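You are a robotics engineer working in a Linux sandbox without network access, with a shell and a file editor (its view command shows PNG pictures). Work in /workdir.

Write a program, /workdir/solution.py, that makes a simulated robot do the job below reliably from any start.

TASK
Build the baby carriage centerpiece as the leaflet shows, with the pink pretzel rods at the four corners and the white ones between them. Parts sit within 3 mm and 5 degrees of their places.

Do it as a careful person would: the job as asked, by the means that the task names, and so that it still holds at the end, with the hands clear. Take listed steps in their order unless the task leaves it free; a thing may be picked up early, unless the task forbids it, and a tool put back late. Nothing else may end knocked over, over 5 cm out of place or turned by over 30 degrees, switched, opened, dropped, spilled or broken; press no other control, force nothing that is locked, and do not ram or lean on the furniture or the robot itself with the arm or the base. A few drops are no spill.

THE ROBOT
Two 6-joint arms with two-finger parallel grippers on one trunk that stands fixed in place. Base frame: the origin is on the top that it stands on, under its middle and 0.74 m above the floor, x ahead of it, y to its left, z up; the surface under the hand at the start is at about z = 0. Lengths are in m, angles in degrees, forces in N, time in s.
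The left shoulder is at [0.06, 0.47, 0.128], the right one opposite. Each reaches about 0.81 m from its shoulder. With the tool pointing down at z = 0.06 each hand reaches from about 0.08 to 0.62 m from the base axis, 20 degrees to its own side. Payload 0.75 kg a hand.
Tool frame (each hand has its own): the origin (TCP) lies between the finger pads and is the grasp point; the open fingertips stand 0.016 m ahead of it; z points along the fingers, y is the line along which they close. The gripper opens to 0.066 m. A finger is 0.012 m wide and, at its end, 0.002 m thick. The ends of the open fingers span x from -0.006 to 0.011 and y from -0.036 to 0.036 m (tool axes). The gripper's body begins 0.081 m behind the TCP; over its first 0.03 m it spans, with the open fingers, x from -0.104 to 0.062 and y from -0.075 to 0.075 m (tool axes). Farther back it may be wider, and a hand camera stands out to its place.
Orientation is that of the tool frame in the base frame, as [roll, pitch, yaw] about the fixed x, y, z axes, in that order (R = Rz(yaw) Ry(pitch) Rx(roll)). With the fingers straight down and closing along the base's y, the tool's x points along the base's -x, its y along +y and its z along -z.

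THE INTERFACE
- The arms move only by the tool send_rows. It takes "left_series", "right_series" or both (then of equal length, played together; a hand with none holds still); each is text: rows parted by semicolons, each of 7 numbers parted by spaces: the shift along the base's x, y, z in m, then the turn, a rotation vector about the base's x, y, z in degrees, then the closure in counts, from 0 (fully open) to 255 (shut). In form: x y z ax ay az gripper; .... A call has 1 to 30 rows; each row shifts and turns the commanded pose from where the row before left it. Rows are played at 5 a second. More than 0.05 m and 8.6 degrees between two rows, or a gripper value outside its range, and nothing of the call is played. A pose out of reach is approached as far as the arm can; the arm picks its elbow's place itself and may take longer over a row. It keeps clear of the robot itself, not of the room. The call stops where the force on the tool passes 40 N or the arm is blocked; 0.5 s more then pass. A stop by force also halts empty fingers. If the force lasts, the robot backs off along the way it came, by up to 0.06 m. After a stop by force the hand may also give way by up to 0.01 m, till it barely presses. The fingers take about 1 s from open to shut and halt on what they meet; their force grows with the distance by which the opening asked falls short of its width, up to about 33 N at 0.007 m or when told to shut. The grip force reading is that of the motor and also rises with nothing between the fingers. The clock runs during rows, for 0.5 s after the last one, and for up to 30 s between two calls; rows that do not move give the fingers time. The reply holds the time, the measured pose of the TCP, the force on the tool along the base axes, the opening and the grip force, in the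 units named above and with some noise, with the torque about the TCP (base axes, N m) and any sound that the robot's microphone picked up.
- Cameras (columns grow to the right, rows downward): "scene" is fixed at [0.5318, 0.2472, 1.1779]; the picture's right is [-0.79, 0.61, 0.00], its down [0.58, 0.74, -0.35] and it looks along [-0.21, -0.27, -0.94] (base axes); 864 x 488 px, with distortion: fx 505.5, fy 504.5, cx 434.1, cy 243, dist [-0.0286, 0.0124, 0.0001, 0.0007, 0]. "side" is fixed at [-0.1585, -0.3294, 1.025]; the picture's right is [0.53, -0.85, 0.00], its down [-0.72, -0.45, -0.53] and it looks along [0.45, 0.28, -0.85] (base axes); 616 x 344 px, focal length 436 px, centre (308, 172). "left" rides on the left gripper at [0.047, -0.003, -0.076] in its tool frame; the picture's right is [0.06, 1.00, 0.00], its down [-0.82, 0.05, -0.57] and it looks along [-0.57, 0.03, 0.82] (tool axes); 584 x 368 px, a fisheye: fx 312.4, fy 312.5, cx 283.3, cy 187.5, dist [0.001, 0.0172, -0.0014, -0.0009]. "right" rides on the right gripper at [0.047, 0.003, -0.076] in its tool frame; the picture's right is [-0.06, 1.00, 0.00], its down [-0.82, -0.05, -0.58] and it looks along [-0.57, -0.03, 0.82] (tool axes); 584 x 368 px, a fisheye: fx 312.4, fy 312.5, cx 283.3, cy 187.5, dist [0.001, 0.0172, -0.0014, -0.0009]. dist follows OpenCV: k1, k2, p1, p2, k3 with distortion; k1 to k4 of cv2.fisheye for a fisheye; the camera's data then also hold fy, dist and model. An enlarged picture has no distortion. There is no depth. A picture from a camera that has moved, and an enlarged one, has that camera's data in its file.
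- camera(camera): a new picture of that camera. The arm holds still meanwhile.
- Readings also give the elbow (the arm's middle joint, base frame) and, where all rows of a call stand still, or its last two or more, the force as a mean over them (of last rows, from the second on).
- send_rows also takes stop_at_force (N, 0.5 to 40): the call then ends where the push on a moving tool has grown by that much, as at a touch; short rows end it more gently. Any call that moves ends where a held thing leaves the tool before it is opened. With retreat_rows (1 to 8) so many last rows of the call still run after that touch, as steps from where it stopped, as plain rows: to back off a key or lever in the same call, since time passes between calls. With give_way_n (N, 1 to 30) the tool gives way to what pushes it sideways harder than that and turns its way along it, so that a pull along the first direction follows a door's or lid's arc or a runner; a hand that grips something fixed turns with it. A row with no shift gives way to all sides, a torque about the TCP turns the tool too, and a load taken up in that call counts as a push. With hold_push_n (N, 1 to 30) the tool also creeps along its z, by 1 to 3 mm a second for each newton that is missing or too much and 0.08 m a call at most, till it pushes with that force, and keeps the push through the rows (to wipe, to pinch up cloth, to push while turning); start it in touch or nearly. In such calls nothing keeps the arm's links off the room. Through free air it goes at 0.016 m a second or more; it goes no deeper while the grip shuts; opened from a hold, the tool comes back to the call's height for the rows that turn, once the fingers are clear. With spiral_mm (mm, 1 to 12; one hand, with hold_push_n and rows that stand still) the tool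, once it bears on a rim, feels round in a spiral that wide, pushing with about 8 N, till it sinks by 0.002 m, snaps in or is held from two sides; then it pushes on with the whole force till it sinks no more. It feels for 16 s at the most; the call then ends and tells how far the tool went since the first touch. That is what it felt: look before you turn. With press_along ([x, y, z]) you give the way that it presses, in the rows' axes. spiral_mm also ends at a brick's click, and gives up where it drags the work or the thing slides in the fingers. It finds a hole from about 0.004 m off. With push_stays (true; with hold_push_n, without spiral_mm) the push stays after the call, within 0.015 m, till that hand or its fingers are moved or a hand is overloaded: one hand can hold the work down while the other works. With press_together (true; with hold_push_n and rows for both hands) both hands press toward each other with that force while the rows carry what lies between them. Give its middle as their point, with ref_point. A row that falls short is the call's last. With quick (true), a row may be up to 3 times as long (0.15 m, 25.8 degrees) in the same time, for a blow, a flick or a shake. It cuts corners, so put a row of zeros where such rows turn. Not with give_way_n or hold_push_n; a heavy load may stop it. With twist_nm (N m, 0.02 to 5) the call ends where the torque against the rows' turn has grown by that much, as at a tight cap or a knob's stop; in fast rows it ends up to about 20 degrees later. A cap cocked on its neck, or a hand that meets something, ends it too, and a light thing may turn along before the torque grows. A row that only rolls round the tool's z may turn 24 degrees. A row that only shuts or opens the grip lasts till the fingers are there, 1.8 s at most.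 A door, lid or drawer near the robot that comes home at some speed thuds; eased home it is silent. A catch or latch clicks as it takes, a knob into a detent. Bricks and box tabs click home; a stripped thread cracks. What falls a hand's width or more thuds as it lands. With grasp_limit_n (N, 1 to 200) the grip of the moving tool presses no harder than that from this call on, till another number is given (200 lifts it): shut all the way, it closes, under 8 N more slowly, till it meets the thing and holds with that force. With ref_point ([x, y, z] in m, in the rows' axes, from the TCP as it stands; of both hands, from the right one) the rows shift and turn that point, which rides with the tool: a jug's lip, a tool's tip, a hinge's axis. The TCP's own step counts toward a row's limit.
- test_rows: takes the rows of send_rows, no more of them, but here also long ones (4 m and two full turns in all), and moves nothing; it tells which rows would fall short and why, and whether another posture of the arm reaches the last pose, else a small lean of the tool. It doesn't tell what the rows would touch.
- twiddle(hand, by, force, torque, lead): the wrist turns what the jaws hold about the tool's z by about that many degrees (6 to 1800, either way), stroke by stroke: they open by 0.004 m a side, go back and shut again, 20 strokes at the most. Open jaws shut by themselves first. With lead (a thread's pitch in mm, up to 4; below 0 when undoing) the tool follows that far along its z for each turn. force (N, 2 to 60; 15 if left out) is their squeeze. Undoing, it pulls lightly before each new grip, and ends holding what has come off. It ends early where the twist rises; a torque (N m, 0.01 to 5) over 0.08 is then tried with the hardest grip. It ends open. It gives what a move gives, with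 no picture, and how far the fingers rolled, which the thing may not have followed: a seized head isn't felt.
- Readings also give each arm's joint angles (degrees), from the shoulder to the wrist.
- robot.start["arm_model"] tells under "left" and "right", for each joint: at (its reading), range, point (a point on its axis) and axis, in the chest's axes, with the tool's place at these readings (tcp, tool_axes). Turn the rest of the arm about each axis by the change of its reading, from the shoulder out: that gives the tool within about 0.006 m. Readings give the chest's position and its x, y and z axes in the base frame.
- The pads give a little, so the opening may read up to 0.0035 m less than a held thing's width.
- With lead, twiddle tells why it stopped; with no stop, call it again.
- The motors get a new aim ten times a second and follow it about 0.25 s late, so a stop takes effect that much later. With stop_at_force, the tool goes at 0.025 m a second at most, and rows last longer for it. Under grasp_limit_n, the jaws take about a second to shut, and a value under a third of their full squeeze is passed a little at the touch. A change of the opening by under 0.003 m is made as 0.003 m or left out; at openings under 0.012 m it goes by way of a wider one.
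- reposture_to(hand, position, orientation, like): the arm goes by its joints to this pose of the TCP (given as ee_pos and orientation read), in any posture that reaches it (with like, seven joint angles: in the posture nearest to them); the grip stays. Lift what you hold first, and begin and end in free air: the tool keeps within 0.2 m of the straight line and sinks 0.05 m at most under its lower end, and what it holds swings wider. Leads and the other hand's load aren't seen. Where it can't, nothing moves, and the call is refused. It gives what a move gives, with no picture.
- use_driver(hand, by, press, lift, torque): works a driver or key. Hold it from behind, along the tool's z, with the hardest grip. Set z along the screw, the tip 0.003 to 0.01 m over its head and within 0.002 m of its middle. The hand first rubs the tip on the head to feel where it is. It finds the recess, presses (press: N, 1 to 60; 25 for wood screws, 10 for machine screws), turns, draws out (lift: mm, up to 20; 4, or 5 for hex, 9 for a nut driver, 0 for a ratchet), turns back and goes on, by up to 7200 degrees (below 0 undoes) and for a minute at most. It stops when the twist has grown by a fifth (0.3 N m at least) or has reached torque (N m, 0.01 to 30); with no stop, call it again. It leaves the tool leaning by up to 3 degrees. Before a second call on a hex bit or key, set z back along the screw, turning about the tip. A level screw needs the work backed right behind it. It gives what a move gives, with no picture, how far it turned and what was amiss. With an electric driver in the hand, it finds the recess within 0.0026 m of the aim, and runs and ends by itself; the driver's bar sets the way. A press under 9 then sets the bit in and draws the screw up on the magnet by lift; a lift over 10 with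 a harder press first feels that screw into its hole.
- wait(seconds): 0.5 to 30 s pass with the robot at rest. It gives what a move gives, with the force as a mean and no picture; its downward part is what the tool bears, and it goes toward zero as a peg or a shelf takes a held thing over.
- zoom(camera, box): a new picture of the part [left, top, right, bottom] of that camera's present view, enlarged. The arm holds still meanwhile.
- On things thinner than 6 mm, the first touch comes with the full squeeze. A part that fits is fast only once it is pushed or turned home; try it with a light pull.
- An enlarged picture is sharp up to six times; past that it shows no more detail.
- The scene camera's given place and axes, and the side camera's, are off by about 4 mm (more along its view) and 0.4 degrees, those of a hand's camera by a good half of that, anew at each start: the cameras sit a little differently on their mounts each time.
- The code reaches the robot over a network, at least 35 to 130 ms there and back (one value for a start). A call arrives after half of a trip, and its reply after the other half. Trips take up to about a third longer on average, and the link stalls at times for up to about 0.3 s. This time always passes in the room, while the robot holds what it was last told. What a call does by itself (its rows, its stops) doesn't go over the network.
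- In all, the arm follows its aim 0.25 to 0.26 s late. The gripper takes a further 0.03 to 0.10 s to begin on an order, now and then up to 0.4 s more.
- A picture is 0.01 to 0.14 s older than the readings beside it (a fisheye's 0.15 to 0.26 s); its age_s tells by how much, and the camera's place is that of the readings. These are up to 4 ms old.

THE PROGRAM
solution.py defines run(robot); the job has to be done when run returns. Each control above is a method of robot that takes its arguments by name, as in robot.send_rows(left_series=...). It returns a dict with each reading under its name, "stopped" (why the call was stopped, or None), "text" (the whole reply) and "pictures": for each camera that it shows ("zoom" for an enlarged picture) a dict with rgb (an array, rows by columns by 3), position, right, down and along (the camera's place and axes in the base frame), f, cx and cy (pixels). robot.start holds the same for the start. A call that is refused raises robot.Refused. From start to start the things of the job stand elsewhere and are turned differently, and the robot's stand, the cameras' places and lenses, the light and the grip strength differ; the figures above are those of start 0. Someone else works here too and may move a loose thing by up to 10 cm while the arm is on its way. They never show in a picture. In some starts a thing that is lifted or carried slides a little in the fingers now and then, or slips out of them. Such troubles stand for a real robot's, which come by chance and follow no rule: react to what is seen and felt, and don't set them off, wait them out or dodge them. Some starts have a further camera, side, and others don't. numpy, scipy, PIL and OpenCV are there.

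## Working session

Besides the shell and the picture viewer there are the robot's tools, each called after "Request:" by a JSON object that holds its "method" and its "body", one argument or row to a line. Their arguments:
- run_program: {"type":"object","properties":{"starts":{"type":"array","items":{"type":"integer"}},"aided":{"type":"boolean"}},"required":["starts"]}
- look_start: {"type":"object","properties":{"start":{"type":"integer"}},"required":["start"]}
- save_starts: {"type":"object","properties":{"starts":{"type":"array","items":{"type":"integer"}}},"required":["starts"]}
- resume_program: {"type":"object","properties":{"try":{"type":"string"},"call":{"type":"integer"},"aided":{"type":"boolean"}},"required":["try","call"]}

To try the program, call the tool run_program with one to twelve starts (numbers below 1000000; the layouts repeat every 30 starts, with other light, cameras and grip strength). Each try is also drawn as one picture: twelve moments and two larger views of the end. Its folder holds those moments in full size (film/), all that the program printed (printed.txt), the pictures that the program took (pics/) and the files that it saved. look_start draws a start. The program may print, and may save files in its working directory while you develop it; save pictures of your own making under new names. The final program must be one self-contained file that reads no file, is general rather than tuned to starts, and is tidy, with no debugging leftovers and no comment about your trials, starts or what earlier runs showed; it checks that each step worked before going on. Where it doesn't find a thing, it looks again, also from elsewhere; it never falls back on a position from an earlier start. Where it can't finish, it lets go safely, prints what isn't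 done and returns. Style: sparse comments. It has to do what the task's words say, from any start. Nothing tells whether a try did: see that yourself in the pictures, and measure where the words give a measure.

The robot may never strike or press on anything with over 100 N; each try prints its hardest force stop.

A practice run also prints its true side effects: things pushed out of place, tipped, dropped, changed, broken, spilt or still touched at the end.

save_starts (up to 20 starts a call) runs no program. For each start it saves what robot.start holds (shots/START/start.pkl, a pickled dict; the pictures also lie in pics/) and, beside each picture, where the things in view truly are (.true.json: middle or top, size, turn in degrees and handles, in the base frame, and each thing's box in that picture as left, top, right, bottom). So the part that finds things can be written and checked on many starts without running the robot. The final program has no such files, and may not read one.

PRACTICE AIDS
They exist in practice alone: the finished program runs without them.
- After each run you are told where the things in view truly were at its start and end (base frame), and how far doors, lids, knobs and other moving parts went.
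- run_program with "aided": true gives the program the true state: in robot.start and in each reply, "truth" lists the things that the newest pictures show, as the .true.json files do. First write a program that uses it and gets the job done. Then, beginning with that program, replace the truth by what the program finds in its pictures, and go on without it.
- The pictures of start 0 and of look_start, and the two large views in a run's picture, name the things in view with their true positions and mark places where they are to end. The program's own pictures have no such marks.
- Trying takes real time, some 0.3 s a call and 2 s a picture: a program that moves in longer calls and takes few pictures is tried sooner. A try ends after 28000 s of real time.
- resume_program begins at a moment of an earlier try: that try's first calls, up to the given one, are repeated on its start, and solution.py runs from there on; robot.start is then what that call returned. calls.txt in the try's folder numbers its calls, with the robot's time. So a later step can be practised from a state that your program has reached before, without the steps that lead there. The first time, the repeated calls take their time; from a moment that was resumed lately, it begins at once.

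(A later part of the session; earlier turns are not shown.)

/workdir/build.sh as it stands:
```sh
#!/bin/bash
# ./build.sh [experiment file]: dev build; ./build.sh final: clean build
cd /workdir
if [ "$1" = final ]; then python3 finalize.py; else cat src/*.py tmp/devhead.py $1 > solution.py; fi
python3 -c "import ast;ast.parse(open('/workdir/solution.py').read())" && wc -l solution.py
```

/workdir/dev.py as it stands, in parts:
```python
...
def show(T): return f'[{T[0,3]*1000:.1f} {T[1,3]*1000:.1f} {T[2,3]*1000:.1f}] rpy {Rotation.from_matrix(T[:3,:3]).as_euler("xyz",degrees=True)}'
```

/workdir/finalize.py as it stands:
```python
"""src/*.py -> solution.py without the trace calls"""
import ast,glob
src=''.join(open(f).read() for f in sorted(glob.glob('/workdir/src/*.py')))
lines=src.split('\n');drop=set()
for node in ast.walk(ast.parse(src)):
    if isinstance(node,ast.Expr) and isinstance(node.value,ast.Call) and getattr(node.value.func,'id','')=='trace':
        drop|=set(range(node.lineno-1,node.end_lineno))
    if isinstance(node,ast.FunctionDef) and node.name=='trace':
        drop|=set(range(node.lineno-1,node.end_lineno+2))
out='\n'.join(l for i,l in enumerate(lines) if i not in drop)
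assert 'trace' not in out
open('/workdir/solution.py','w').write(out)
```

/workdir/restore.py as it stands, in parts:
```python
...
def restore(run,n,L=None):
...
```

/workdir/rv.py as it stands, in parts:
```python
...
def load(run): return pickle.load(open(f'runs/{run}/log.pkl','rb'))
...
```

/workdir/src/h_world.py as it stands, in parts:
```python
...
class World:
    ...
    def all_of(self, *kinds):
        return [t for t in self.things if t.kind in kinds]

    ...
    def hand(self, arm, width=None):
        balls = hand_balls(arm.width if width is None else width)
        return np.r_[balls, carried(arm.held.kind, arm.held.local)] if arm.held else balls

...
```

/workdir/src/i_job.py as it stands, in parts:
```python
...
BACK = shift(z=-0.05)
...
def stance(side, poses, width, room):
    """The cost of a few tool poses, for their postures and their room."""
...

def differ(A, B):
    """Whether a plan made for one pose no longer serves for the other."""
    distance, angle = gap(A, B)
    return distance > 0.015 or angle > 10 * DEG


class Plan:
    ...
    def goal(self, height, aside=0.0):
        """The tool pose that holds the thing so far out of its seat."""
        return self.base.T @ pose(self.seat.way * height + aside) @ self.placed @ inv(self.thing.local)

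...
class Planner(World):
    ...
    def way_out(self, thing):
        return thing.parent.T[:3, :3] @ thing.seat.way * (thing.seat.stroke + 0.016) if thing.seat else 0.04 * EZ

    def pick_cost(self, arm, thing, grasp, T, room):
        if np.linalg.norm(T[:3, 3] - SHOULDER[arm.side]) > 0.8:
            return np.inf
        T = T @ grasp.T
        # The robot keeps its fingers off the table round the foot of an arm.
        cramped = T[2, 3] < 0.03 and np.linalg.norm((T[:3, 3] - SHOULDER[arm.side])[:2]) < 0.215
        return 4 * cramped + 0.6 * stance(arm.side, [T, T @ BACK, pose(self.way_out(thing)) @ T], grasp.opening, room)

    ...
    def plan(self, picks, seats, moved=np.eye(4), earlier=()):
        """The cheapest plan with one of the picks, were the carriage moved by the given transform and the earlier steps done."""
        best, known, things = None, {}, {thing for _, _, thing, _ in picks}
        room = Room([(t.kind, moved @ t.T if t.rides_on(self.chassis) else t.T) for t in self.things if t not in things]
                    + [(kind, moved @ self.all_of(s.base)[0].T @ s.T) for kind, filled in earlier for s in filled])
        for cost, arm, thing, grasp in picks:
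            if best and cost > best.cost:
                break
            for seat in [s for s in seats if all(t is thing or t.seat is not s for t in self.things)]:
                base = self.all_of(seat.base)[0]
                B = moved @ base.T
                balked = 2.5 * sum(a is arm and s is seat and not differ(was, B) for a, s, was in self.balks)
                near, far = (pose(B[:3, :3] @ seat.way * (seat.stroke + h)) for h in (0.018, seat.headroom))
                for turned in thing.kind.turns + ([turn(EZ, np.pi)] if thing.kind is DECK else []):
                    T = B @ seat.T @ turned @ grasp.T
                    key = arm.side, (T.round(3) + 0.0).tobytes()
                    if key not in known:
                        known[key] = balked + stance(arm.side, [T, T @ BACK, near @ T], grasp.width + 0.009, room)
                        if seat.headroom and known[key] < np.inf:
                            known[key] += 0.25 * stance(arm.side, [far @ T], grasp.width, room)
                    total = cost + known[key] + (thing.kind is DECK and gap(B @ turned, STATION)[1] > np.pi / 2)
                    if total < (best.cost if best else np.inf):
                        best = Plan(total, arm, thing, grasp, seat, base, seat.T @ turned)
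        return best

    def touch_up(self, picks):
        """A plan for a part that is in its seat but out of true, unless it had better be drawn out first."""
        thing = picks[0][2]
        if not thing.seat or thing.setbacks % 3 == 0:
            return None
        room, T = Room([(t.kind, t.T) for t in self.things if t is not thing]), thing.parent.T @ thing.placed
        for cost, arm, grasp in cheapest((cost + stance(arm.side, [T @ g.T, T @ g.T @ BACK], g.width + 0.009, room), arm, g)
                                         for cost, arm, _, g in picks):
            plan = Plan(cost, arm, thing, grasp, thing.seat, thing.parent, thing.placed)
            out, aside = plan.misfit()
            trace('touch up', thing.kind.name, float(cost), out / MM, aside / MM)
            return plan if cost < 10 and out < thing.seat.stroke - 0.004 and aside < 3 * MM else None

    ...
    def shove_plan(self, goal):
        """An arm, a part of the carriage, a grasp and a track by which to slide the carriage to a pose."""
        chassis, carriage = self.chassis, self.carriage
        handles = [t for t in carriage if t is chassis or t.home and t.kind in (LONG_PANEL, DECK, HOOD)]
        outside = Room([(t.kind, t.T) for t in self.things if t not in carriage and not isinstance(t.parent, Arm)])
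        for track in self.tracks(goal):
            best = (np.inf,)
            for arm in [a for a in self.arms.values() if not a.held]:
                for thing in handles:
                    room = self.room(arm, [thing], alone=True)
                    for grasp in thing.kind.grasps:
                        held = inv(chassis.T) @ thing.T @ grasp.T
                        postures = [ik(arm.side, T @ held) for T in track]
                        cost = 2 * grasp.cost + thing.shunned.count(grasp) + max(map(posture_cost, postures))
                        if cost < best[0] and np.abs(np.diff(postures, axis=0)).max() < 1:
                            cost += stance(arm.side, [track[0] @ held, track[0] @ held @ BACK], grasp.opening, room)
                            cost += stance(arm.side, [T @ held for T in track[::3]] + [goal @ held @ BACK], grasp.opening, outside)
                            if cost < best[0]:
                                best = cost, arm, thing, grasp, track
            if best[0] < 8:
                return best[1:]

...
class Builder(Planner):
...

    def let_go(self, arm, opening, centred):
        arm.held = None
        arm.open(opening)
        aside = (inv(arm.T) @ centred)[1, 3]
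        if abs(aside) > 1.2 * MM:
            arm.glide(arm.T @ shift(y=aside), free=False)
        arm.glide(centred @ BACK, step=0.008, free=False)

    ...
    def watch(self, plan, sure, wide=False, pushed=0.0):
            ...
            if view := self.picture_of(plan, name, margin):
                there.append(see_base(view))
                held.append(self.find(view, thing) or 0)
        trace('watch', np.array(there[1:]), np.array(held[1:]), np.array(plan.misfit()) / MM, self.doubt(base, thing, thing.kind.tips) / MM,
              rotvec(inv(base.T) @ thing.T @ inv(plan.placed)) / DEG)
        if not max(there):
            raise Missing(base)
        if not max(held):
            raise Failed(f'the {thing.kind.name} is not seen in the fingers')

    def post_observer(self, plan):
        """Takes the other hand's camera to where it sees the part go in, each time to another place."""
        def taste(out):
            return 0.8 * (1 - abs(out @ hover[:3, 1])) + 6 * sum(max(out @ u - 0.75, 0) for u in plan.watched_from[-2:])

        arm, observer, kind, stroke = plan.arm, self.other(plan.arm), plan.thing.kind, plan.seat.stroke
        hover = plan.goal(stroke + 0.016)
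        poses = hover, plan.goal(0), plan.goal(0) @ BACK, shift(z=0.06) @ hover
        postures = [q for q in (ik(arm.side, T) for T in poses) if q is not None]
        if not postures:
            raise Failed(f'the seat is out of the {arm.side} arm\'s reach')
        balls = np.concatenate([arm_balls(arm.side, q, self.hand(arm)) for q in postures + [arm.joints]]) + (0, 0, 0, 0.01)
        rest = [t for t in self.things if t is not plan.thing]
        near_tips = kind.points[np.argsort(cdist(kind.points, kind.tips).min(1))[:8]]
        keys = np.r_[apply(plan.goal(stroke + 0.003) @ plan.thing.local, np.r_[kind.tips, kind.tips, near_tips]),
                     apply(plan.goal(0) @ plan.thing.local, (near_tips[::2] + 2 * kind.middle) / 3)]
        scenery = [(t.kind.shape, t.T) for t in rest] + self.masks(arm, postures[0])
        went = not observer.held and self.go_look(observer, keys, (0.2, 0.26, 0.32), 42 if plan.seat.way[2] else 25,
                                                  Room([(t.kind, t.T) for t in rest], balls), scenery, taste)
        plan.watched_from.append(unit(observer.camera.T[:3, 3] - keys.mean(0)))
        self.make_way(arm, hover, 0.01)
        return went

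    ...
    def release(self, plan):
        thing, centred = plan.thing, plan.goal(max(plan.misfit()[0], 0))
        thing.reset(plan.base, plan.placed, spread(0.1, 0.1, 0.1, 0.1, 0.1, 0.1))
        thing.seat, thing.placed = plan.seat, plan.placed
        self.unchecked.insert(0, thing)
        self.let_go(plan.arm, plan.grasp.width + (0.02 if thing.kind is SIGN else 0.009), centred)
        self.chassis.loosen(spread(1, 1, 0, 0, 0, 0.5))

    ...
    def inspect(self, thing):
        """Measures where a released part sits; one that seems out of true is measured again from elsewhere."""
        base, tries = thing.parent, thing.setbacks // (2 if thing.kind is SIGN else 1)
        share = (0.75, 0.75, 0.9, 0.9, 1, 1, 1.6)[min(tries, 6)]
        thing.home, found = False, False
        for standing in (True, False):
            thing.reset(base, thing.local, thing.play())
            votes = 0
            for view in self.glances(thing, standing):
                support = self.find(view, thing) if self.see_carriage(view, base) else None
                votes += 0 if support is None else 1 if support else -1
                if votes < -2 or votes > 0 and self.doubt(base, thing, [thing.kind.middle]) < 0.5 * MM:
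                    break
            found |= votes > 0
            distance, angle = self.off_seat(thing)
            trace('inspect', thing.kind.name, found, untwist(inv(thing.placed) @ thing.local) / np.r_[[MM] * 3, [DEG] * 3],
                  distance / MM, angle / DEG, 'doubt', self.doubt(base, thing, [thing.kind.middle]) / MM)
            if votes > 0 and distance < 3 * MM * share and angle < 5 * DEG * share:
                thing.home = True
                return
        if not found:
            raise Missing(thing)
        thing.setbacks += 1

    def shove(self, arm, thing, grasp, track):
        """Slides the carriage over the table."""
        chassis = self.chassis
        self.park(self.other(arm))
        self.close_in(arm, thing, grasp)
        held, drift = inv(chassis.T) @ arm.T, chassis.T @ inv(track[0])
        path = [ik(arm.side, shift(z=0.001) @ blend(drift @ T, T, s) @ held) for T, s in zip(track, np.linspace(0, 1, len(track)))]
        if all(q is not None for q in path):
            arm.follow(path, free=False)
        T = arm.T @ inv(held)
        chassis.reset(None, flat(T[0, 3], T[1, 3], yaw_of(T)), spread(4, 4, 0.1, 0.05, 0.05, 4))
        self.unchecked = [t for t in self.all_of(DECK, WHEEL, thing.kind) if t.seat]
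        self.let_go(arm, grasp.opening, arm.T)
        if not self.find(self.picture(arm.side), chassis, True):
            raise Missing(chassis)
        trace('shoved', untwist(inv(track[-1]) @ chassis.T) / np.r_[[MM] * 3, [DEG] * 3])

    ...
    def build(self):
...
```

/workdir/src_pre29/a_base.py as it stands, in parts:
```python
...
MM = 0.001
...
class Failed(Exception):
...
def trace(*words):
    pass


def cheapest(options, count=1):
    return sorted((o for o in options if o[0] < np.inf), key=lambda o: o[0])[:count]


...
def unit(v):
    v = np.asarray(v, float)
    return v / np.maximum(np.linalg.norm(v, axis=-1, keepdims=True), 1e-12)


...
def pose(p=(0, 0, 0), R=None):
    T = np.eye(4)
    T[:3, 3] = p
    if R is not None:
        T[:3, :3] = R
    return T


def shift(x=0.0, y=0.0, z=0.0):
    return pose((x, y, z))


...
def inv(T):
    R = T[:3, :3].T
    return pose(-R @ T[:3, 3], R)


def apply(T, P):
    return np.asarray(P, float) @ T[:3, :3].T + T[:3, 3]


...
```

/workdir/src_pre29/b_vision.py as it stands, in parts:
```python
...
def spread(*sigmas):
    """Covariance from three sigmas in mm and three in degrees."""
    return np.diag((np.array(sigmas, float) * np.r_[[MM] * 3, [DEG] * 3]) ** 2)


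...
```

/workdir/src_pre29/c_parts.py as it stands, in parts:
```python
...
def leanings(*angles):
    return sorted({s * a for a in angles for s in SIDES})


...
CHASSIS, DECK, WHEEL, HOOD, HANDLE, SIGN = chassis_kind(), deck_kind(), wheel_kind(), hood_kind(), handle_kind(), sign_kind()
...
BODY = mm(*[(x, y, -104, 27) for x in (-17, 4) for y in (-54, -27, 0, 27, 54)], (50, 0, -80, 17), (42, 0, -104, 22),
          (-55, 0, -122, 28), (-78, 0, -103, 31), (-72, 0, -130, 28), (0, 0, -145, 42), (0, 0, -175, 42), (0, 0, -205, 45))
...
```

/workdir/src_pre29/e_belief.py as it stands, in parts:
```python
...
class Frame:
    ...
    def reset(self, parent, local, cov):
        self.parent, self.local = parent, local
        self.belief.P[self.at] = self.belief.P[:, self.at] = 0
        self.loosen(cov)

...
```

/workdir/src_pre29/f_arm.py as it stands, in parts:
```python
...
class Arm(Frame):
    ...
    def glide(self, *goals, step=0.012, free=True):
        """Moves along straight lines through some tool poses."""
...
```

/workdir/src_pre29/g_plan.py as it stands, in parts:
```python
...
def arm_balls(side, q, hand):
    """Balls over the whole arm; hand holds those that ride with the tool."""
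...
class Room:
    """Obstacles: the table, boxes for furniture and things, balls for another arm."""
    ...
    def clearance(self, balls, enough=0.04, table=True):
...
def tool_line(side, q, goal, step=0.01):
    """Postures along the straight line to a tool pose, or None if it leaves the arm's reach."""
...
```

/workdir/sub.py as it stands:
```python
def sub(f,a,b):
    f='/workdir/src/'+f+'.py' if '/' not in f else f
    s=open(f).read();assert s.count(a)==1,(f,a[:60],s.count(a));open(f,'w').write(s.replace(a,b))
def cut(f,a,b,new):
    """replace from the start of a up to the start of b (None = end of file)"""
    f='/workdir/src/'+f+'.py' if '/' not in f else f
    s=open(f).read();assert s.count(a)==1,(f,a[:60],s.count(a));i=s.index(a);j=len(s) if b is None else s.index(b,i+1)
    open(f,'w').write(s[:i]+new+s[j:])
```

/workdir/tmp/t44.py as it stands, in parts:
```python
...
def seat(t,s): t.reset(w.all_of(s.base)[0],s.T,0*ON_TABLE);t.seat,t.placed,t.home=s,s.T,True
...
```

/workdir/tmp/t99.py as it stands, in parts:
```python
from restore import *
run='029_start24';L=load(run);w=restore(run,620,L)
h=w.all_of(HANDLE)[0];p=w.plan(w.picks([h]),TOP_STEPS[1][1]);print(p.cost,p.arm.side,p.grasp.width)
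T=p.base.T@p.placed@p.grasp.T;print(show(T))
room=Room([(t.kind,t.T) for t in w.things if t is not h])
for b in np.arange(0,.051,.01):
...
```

```bash
cd /workdir && grep -nE "sign|nudge" runs/029_start29/trace.txt | grep -vE "close in|rethink" | tail -40 | cut -c1-200; echo; for r in runs/02[6-9]_*; do echo $r $(grep -c nudge $r/trace.txt) $(grep "inspect sign" $r/trace.txt | tail -1 | sed 's/.*\] //' | cut -c1-40); done
```

```text
339:876 1498s plan sign right 0.31 [20.  0. 26.] tilt 45.0
342:889 1521s gripped sign 6.1 [ 0.15 -0.09 -0.76  0.04 -0.03  0.06]
356:926 1567s inspect sign True [ 0.24 -0.31 -0.66 -0.72 -2.21  0.04] 3.14 2.33 doubt 0.36
359:929 1572s inspect sign True [ 0.24  0.07 -0.87 -0.48 -2.62  0.01] 3.73 2.67 doubt 0.34
362:938 1588s nudge 0 [-6.81  1.36 -1.06] right 30.0
363:945 1599s inspect sign True [ 0.82  0.03 -0.87  0.01 -2.84 -0.11] 3.39 2.84 doubt 0.22
366:948 1603s inspect sign True [ 0.96 -0.06 -0.9   0.   -3.03 -0.11] 3.53 3.03 doubt 0.22
369:957 1617s nudge 0 [-7.12 -0.07 -1.18] right 30.0
370:964 1627s inspect sign True [ 0.24  0.04 -0.99  2.1  -0.06 -0.07] 3.09 2.11 doubt 0.2
373:967 1632s inspect sign True [ 1.05  0.37 -0.88  2.22 -0.44 -0.21] 2.95 2.28 doubt 0.2
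376:979 1658s nudge 1 [-0.07 -5.66 -0.99] right 15.0
377:986 1668s inspect sign True [ 0.12 -0.08 -0.84  1.94  0.13 -0.43] 2.97 1.99 doubt 0.4
380:989 1674s inspect sign True [ 0.69  0.19 -0.84  2.03 -0.07 -0.38] 2.88 2.07 doubt 0.18
383:1000 1691s nudge 1 [ 0.5  -5.33 -0.93] right 15.0
384:1007 1702s inspect sign True [ 0.6  -0.68 -0.86 -2.22  0.01 -0.05] 2.68 2.22 doubt 0.21
392:1021 1718s inspect sign True [ 0.64 -0.81 -0.98 -2.42  0.15  0.37] 2.91 2.46 doubt 0.2
395:1025 1726s inspect sign True [ 0.33 -0.81 -0.55 -2.46  0.06 -0.14] 2.87 2.47 doubt 0.21
416:1056 1754s nudge 1 [ 0.52  5.74 -0.65] right 30.0
417:1064 1764s inspect sign True [ 0.22 -0.71 -0.27 -2.35  0.25 -0.13] 2.84 2.37 doubt 0.36
420:1067 1769s inspect sign True [ 0.61 -0.72 -0.99 -2.28 -0.13 -0.18] 2.69 2.29 doubt 0.26
427:1079 1784s inspect sign True [ 0.7  -0.75 -0.74 -2.33 -0.1  -0.17] 2.76 2.34 doubt 0.26
430:1082 1788s inspect sign True [ 0.01 -0.57 -1.22 -2.19  0.05 -0.12] 2.68 2.19 doubt 0.23

runs/026_start120 1 1.67 1.06 doubt 0.24
runs/026_start121 4 2.69 2.08 doubt 0.35
runs/026_start122 2 0.56 0.38 doubt 0.3
runs/026_start123 0 1.77 1.27 doubt 0.45
runs/026_start125 8 0.75 0.73 doubt 0.38
runs/026_start127 0 0.88 0.54 doubt 0.46
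runs/026_start128 0 0.59 0.42 doubt 0.35
runs/026_start130 1 0.51 0.22 doubt 0.33
runs/026_start131 0 0.62 0.32 doubt 0.39
runs/026_start132 3 1.66 0.72 doubt 0.27
runs/026_start135 0 1.35 1.38 doubt 0.21
runs/026_start138 1 0.41 0.63 doubt 0.49
runs/027_start124 1 0.29 0.48 doubt 0.2
runs/027_start126 6 1.5 1.32 doubt 0.23
runs/027_start129 7 2.18 1.6 doubt 0.21
runs/027_start133 1 1.51 0.6 doubt 0.22
runs/027_start134 1 2.14 1.5 doubt 0.16
runs/027_start136 1 1.8 1.53 doubt 0.28
runs/027_start137 1 0.82 0.25 doubt 0.19
runs/027_start139 5 0.63 0.43 doubt 0.21
runs/027_start150 4 0.92 1.61 doubt 0.31
runs/027_start157 1 1.01 0.12 doubt 0.23
runs/027_start160 0 1.08 0.67 doubt 0.36
runs/027_start168 1 0.28 0.58 doubt 0.14
runs/028_start134 2 0.56 0.74 doubt 0.29
runs/028_start151 0 0.37 0.86 doubt 0.24
runs/028_start152 0 0.98 0.76 doubt 0.35
runs/028_start153 6 1.45 1.16 doubt 0.33
runs/028_start154 2 0.19 0.33 doubt 0.26
runs/028_start155 0 0.48 0.55 doubt 0.19
runs/028_start156 6 2.19 1.47 doubt 0.44
runs/028_start158 0 1.64 1.05 doubt 0.22
runs/028_start159 1 1.58 1.22 doubt 0.33
runs/028_start163 6 0.38 0.47 doubt 0.19
runs/028_start164 0 2.23 1.62 doubt 0.19
runs/028_start166 4 2.35 2.36 doubt 0.23
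runs/029_start193 1 1.67 0.57 doubt 0.3
runs/029_start194 3 1.44 0.79 doubt 0.15
runs/029_start20 0 0.81 0.77 doubt 0.25
runs/029_start21 3 1.07 0.7 doubt 0.18
runs/029_start22 3 1.76 1.83 doubt 0.17
runs/029_start23 0 1.41 0.81 doubt 0.49
runs/029_start24 3 0.74 0.4 doubt 0.3
runs/029_start25 0 1.54 1.12 doubt 0.29
runs/029_start26 1 0.86 0.79 doubt 0.45
runs/029_start27 4 2.69 2.01 doubt 0.31
runs/029_start28 2 2.06 1.39 doubt 0.5
runs/029_start29 5 2.68 2.19 doubt 0.23
```

```bash
cd /workdir && cp -r src src_pre30 && cat > tmp/e30.py <<'EOF'
from sub import *
sub('i_job','''def differ(A, B):''','''def lane(T):
    """Tool poses on the way to and from one."""
    return [T, T @ shift(z=-0.025), T @ BACK]


def differ(A, B):''')
sub('i_job',"stance(arm.side, [T, T @ BACK, pose(self.way_out(thing)) @ T], grasp.opening, room)","stance(arm.side, [*lane(T), pose(self.way_out(thing)) @ T], grasp.opening, room)")
sub('i_job',"stance(arm.side, [T, T @ BACK, near @ T], grasp.width + 0.009, room)","stance(arm.side, [*lane(T), near @ T], grasp.width + 0.009, room)")
sub('i_job',"stance(arm.side, [T @ g.T, T @ g.T @ BACK], g.width + 0.009, room)","stance(arm.side, lane(T @ g.T), g.width + 0.009, room)")
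sub('i_job',"stance(arm.side, [track[0] @ held, track[0] @ held @ BACK], grasp.opening, room)","stance(arm.side, lane(track[0] @ held), grasp.opening, room)")
sub('i_job','''    def let_go(self, arm, opening, centred):
''','''    def way_back(self, arm, start):
        """Where open fingers draw back to: straight, unless a slant in their plane is clearer."""
        def least(postures):
            return min(room.clearance(arm_balls(arm.side, q, self.hand(arm)), 0.001) for q in postures)

        room, ways = self.room(arm, alone=True), [(1, start @ BACK)]
        for slant in leanings(0, 0.5, 1.2, 3):
            end = start @ pose(0.05 * unit((slant, 0, -1)))
            if line := tool_line(arm.side, arm.joints, end):
                ways.append((2 * MM * np.sqrt(abs(slant)) - least([arm.joints, *line]), end))
        trace('way back', np.array([w[0] for w in ways[1:]]) / MM)
        return cheapest(ways)[0][1]

    def let_go(self, arm, opening, centred):
''')
sub('i_job',"arm.glide(centred @ BACK, step=0.008, free=False)","arm.glide(self.way_back(arm, centred), step=0.008, free=False)")
sub('i_job','''            raise Failed(f'the {thing.kind.name} is not seen in the fingers')
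''','''            raise Failed(f'the {thing.kind.name} is not seen in the fingers')
        if self.brushed(plan.goal(0), -6 * MM, but=thing):
            raise Failed(f'the {thing.kind.name} has swung so far that the hand has no room')

    def brushed(self, T, margin, but):
        """The fitted parts that the gripper's body comes so near at a tool pose."""
        balls = np.c_[apply(T, BODY[:, :3]), BODY[:, 3]]
        return [t for t in self.things if t.seat and t is not but and Room([(t.kind, t.T)]).clearance(balls, table=False) < margin]
''')
sub('i_job','''        self.unchecked.insert(0, thing)
        self.let_go(plan.arm,''','''        self.unchecked[:0] = [thing] + [t for T in lane(centred) for t in self.brushed(T, 0, but=thing)][:1]
        self.let_go(plan.arm,''')
sub('i_job',"self.all_of(DECK, WHEEL, thing.kind) if t.seat]","self.all_of(DECK, WHEEL, HOOD, thing.kind) if t.seat]")
sub('i_job',"thing.setbacks // (2 if thing.kind is SIGN else 1)","thing.setbacks // (5 if thing.kind is SIGN else 1)")
EOF
./py tmp/e30.py; grep -n "def cheapest" -A6 src/*.py; cat tmp/fake.py | head -80; cat restore.py | head -50
```

```text
src/a_base.py:26:def cheapest(options, count=1):
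src/a_base.py-27-    return sorted((o for o in options if o[0] < np.inf), key=lambda o: o[0])[:count]
src/a_base.py-28-
src/a_base.py-29-
src/a_base.py-30-# ---------------------------------------------------------------- poses
src/a_base.py-31-
src/a_base.py-32-def unit(v):
"""kinematic dry run of the whole job"""
from dev import *
import dev, time
from t_search import truth
class Fake:
    class Refused(Exception): pass
    def __init__(s,n): s.start=pickle.load(open(f'shots/{n}/start.pkl','rb'))
def follow(s,path,free=True): s.q=np.array(path[-1])-s.offset; s.width=s.width if s.closure==255 else OPEN*(1-s.closure/255)
Arm.follow=follow; Arm.resync=lambda s:setattr(s,'astray',False)
def op(s,w): s.set_opening(w); s.width=min(w,OPEN)
Arm.open=op
def world(n):
    Builder.build.__globals__['trace']=lambda *a:0
    w=Builder(Fake(n));tr=truth(n)
    for k,T in tr.items():
        if k is HANDLE: T=T@pose(-apply(k.rests[0],k.middle)*(1,1,0))@k.rests[0]
        if k is HANDLE and n==13: T=flat(.211,-.434,97*DEG,.019)@turn(EY,93*DEG)@pose(-HANDLE.middle)
        t=w.add(k,None,T,ON_TABLE);t.rest=k.rests[0]
        for p,S in STOCK.get(k,()): w.add(p,t,S,ON_TABLE)
    v=w.lenses['scene'];v.name='scene';w.survey_kitchen(v)
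    for t in np.random.default_rng(n).permutation(w.all_of(WHITE_ROD))[:4]: t.kind=PINK_ROD
    for a in w.arms.values(): a.q=PARKED.copy()
    return w
def dry(n,verbose=False):
    w=world(n);t0=time.time();o=[]
    if len(w.things)<24: print(n,'incomplete',[t.kind.name for t in w.things if not t.parent]);return
    def tr(what,*a):
        if what=='shove': o.append(f'<{a[2][0]} {a[3][:4]} {a[0][0]:.2f},{a[0][1]:.2f},{a[1]:.0f}>')
        if what=='plan': o.append(f'{a[0][0]}{a[1][0]}{a[2]:.1f}')
        if what=='detour': o.append(f'[detour {a[0][:4]} {a[1]:.1f} {a[2]:.1f}]')
        if what=='TROUBLE':
            o.append('!'+a[0][-34:])
            if sum(x[0]=='!' for x in o)>2: raise KeyboardInterrupt
        if verbose and what in('vantage',): o.append(f'(h{a[3]:.1f})')
    Builder.build.__globals__['trace']=tr
    ci=w.close_in
    def close_in(arm,thing,grasp):
        def shut(l): arm.width=grasp.width;arm.closure=255;return arm.width
        arm.shut=shut;ci(arm,thing,grasp)
    w.close_in=close_in;w.picture=lambda *a:1;w.rethink=lambda *a,**k:False;w.see=lambda *a,**k:1.0;w.doubt=lambda *a:0;w.in_sight=lambda *a:np.zeros((9,3))
    w.survey,w.calibrate_mount=lambda:0,lambda a:0
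    try: w.build(); o.append('parked' if w.park_both() else 'NOPARK')
    except (Failed,KeyboardInterrupt) as e: o.append('FAILED')
    print(n,f'{time.time()-t0:.0f}s',*o,flush=True);return w
if __name__=='__main__':
    for n in map(int,sys.argv[1:]): dry(n)
"""restore(run,n): a Builder whose things are as believed at call n of a logged run"""
from state import *
def restore(run,n,L=None):
    L=L or load(run);f=[e[2] for e in L if e[0]=='fit' and e[1]<=n][-1]
    last=[e[2] for e in L if e[0]=='locate' and e[1]<=n]
    w=Builder(Fake(0));w.things=[]
    for nm,T in f['things']:
        if nm=='kitchen': w.kitchen=w.add(KITCHEN,None,ortho(T),spread(0,4,0,0,0,0));continue
        t=w.add(KINDS[nm],None,ortho(T),spread(.3,.3,.3,.2,.2,.2))
        t.rest=min(t.kind.rests,key=lambda R:np.linalg.norm(R[2,:3]-t.T[2,:3]))
    for stage in (BODY_STEPS,[DECK_STEP],WHEEL_STEPS.values(),TOP_STEPS):
        for kind,seats in stage:
            for s in seats:
                base=w.all_of(s.base)[0]
                for t in w.all_of(kind):
                    if not t.parent and np.linalg.norm(apply(t.T,kind.middle)-apply(base.T@s.T,kind.middle))<.012:
                        loc=inv(base.T)@t.T;t.reset(base,loc,spread(.3,.3,.3,.2,.2,.2));t.seat,t.home=s,True
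                        t.placed=min((s.T@S for S in kind.turns+[turn(EZ,np.pi)]*(kind is DECK)),key=lambda P:gap(P,loc)[1])
    for rack,parts in STOCK.items():
        r=w.all_of(rack)[0]
        for t in w.things:
            if not t.parent and t is not r and any(np.linalg.norm((r.T@T)[:3,3]-t.T[:3,3])<.008 for _,T in parts): t.reset(r,inv(r.T)@t.T,spread(.3,.3,.3,.2,.2,.2))
    for a in w.arms.values(): a.q=PARKED.copy()
    w.chance,w.unchecked,w.shoves=np.random.default_rng(0),[],0
    return w
def plot(w,extra=(),path='tmp/a.png',s=900):
    im=np.full((int(.8*s),int(1.3*s),3),255,np.uint8);P=lambda p:(int((.65-p[1])*s),int((.7-p[0])*s))
    for k,T,col in [(t.kind,t.T,(0,0,0)) for t in w.things]+[(k,T,(0,0,255)) for k,T in extra]:
        for b in k.boxes:
            c=apply(T,np.array([(x,y,z) for x in b[0] for y in b[1] for z in b[2]]));h=cv2.convexHull(np.array([P(p) for p in c]))
            cv2.polylines(im,[h],True,col,1)
    for sh in SHOULDER.values(): cv2.circle(im,P(sh),8,(255,0,0),2)
    return im
```

```bash
cd /workdir && cat > tmp/e30b.py <<'EOF'
from sub import *
cut('i_job',"        if self.brushed(plan.goal(0), -6 * MM, but=thing):","    def post_observer",'''        if self.brushed([plan.goal(0)], -6 * MM):
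            raise Failed(f'the {thing.kind.name} has swung so far that the hand has no room')

    def brushed(self, poses, margin):
        """The parts on the deck that the gripper's body comes so near at some tool poses."""
        balls = np.concatenate([np.c_[apply(T, BODY[:, :3]), BODY[:, 3]] for T in poses])
        return [t for t in self.things if t.seat and t.seat.base is DECK and Room([(t.kind, t.T)]).clearance(balls, table=False) < margin]

''')
sub('i_job','''        self.unchecked[:0] = [thing] + [t for T in lane(centred) for t in self.brushed(T, 0, but=thing)][:1]
''','')
sub('i_job','''        thing.reset(plan.base, plan.placed, spread(0.1, 0.1, 0.1, 0.1, 0.1, 0.1))
''','''        self.unchecked[:0] = [thing] + self.brushed(lane(centred), 3 * MM)
        thing.reset(plan.base, plan.placed, spread(0.1, 0.1, 0.1, 0.1, 0.1, 0.1))
''')
EOF
./py tmp/e30b.py
cat > tmp/t100.py <<'EOF'
from restore import *
run='029_start24';L=load(run)
Builder.build.__globals__['trace']=lambda *a:print(*a)
for e in L:
    if e[0]=='call' and 655<=e[1]<=675: print(e[1],e[2],{k:(v if len(str(v))<30 else str(v).count(';')+1) for k,v in e[3].items()},e[4].get('right_ee_pos'),e[4].get('right_gripper_width'))
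w=restore(run,661,L);f=[e[2] for e in L if e[0]=='fit' and e[1]==661][-1];a=f['arms']['right'];arm=w.arms['right'];arm.q,arm.offset=a[0],a[1];arm.width=.016
print([ (t.kind.name,t.home) for t in w.things if t.seat])
T=arm.T;print(show(T));E=w.way_back(arm,T);print((inv(T)@E)[:3,3])
for m in(-.006,0,.003): print(m,[t.kind.name for t in w.brushed([T],m)],[t.kind.name for t in w.brushed(lane(T),m)])
EOF
./py tmp/t100.py 2>&1 | cut -c1-220
```

```text
655 zoom {'camera': 'right', 'box': [151, 0, 519, 367]} None None
656 send_rows {'right_series': 8} [0.1397, -0.0253, 0.1667] 0.0059
657 zoom {'camera': 'left', 'box': [192, 25, 325, 159]} None None
658 zoom {'camera': 'right', 'box': [157, 0, 525, 368]} None None
659 send_rows {'right_series': 8} [0.1401, -0.0247, 0.1539] 0.0059
660 zoom {'camera': 'left', 'box': [202, 22, 333, 153]} None None
661 zoom {'camera': 'right', 'box': [163, 0, 531, 368]} None None
662 send_rows {'right_series': 2} [0.1411, -0.0245, 0.1527] 0.0158
663 send_rows {'right_series': 11} [0.177, -0.0186, 0.1904] 0.0158
664 zoom {'camera': 'right', 'box': [170, 0, 487, 316]} None None
665 zoom {'camera': 'scene', 'box': [351, 238, 537, 343]} None None
666 zoom {'camera': 'scene', 'box': [165, 282, 422, 427]} None None
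667 zoom {'camera': 'scene', 'box': [431, 131, 614, 234]} None None
668 send_rows {'right_series': 30} [0.2527, -0.1328, 0.2602] 0.0298
669 send_rows {'right_series': 30} [0.2845, -0.2957, 0.3146] 0.0298
670 send_rows {'right_series': 26} [0.2854, -0.3408, 0.2017] 0.0298
671 camera {'camera': 'right'} None None
672 send_rows {'right_series': 7} [0.2814, -0.3397, 0.1763] 0.0298
673 zoom {'camera': 'right', 'box': [163, 0, 402, 239]} None None
674 send_rows {'right_series': 6} [0.2872, -0.3462, 0.1548] 0.0298
675 zoom {'camera': 'right', 'box': [137, 0, 424, 286]} None None
[('long panel', True), ('long panel', True), ('end panel', True), ('end panel', True), ('wheel', True), ('wheel', True), ('wheel', True), ('wheel', True), ('deck', True), ('hood', True), ('handle', True)]
[137.7 -23.2 152.0] rpy [-179.2    47.52   10.72]
way back [ 9.43  8.15  7.38 10.64 23.6  25.25 33.64]
[-0.02  0.   -0.04]
-0.006 [] ['hood']
0 ['hood'] ['hood']
0.003 ['hood'] ['hood']
```

```bash
cd /workdir && ./py tmp/t99.py 2>&1 | cut -c1-200; grep -E "plan handle|detour|plan hood" runs/029_start24/trace.txt; for r in runs/02[6-9]_*; do echo $(basename $r) $(grep "plan handle" $r/trace.txt | awk '{print $5,$6,$NF}' | tr '\n' ' '); done | column -c 200
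```

```text
3.471677670180048 right 0.007
[134.9 -23.1 152.6] rpy [179.53  40.33   9.26]
0.0 8.1 59 [  42.    0. -104.   22.]
0.01 9.4 59 [  42.    0. -104.   22.]
0.02 5.7 58 [ 50.   0. -80.  17.]
0.03 5.7 58 [ 50.   0. -80.  17.]
0.04 9.7 58 [ 50.   0. -80.  17.]
0.05 16.4 58 [ 50.   0. -80.  17.]
[137.7 -23.2 152.0] rpy [-179.2    47.52   10.72]
525 861s plan hood right 0.18 [-68.   0.  26.] tilt 15.0
620 1082s plan handle right 3.25 [89.  0.  5.] tilt 40.0bash: column: command not found
```

```bash
cd /workdir && ./py - <<'EOF'
from sub import *
sub('i_job',"self.brushed([plan.goal(0)], -6 * MM)","self.brushed([plan.goal(0)], -4 * MM)")
EOF
sed -i "s/        if verbose and what in('vantage',)/        if what=='way back' and len(a[0])==7 and np.argmin(a[0])!=3: o.append(f'SLANT{a[0].round(1)}')\n&/" tmp/fake.py
(timeout 570 ./py tmp/fake.py 13 6 4 > tmp/f1.txt 2>&1 &) ; timeout 570 ./py tmp/fake.py 17 2 14 > tmp/f2.txt 2>&1; sleep 5; cat tmp/f1.txt tmp/f2.txt
```

```text
13 90s ll0.0 ll0.7 el0.0 el0.1 dr0.0 <l deck 0.31,0.03,-117> wl0.6 wl0.9 <l deck 0.28,0.01,63> wl0.6 wl1.2 <l deck 0.18,-0.03,45> hr0.1 [detour hand inf 3.0] hr1.2 wr0.1 wr0.1 wr0.1 wr0.1 pr0.1 pr0.2 pr0.4 pr1.3 sr0.2 parked
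6 64s <l chas 0.24,-0.00,-135> ll0.0 ll0.3 el0.0 el0.1 dr0.1 <l deck 0.28,-0.00,-117> wl0.6 wl0.9 <r deck 0.22,-0.03,27> wl2.1 wl4.0 hr0.1 hr3.5 wr0.1 wr0.1 wr0.1 wr0.2 pr0.1 pr0.2 pr0.2 pr0.8 sr0.3 parked
4 64s <l chas 0.24,-0.00,-135> ll0.0 ll0.3 el0.0 el0.1 dr0.1 <l deck 0.28,-0.00,-117> wl0.6 wl0.9 <r deck 0.26,-0.03,45> wl0.9 wl1.4 hr0.2 hr1.2 wr0.1 wr0.1 wr0.1 wr0.7 pr0.1 pr0.2 pr0.7 pr2.6 sr0.3 parked
17 99s <l chas 0.25,-0.00,45> ll0.0 ll0.4 el0.0 el0.1 dr1.0 <l deck 0.29,-0.00,-117> wl0.6 wl1.1 <l deck 0.25,-0.00,9> wl2.4 wl2.5 hr0.8 <r deck 0.27,-0.03,9> hr1.4 wr0.1 wr0.1 wr0.6 wr0.7 pr0.1 pr0.3 pr0.3 pr1.0 sr0.8 parked
2 104s ll0.0 ll0.8 el0.0 el0.4 dr0.5 wl0.7 wl1.3 <r deck 0.26,-0.03,45> wl0.9 wl1.4 hr0.2 <r deck 0.22,-0.03,-153> hr1.9 wr0.1 wr0.1 wr0.7 wr0.7 pr0.1 pr0.5 pr0.9 pr2.1 sr0.3 parked
14 97s <l chas 0.24,-0.00,45> ll0.0 ll0.3 el0.0 el0.1 dr0.1 <l deck 0.28,-0.00,63> wl0.6 wl0.9 <r deck 0.26,-0.03,-135> wl1.0 wl1.4 hr0.2 <r deck 0.24,-0.00,-171> hr3.8 wr0.1 wr0.1 wr0.7 wr0.7 pr0.3 pr0.7 pr0.8 pr1.1 sr1.1 parked
```

```bash
cd /workdir && ./build.sh tmp/x_job.py
```

```text
2641 solution.py
```

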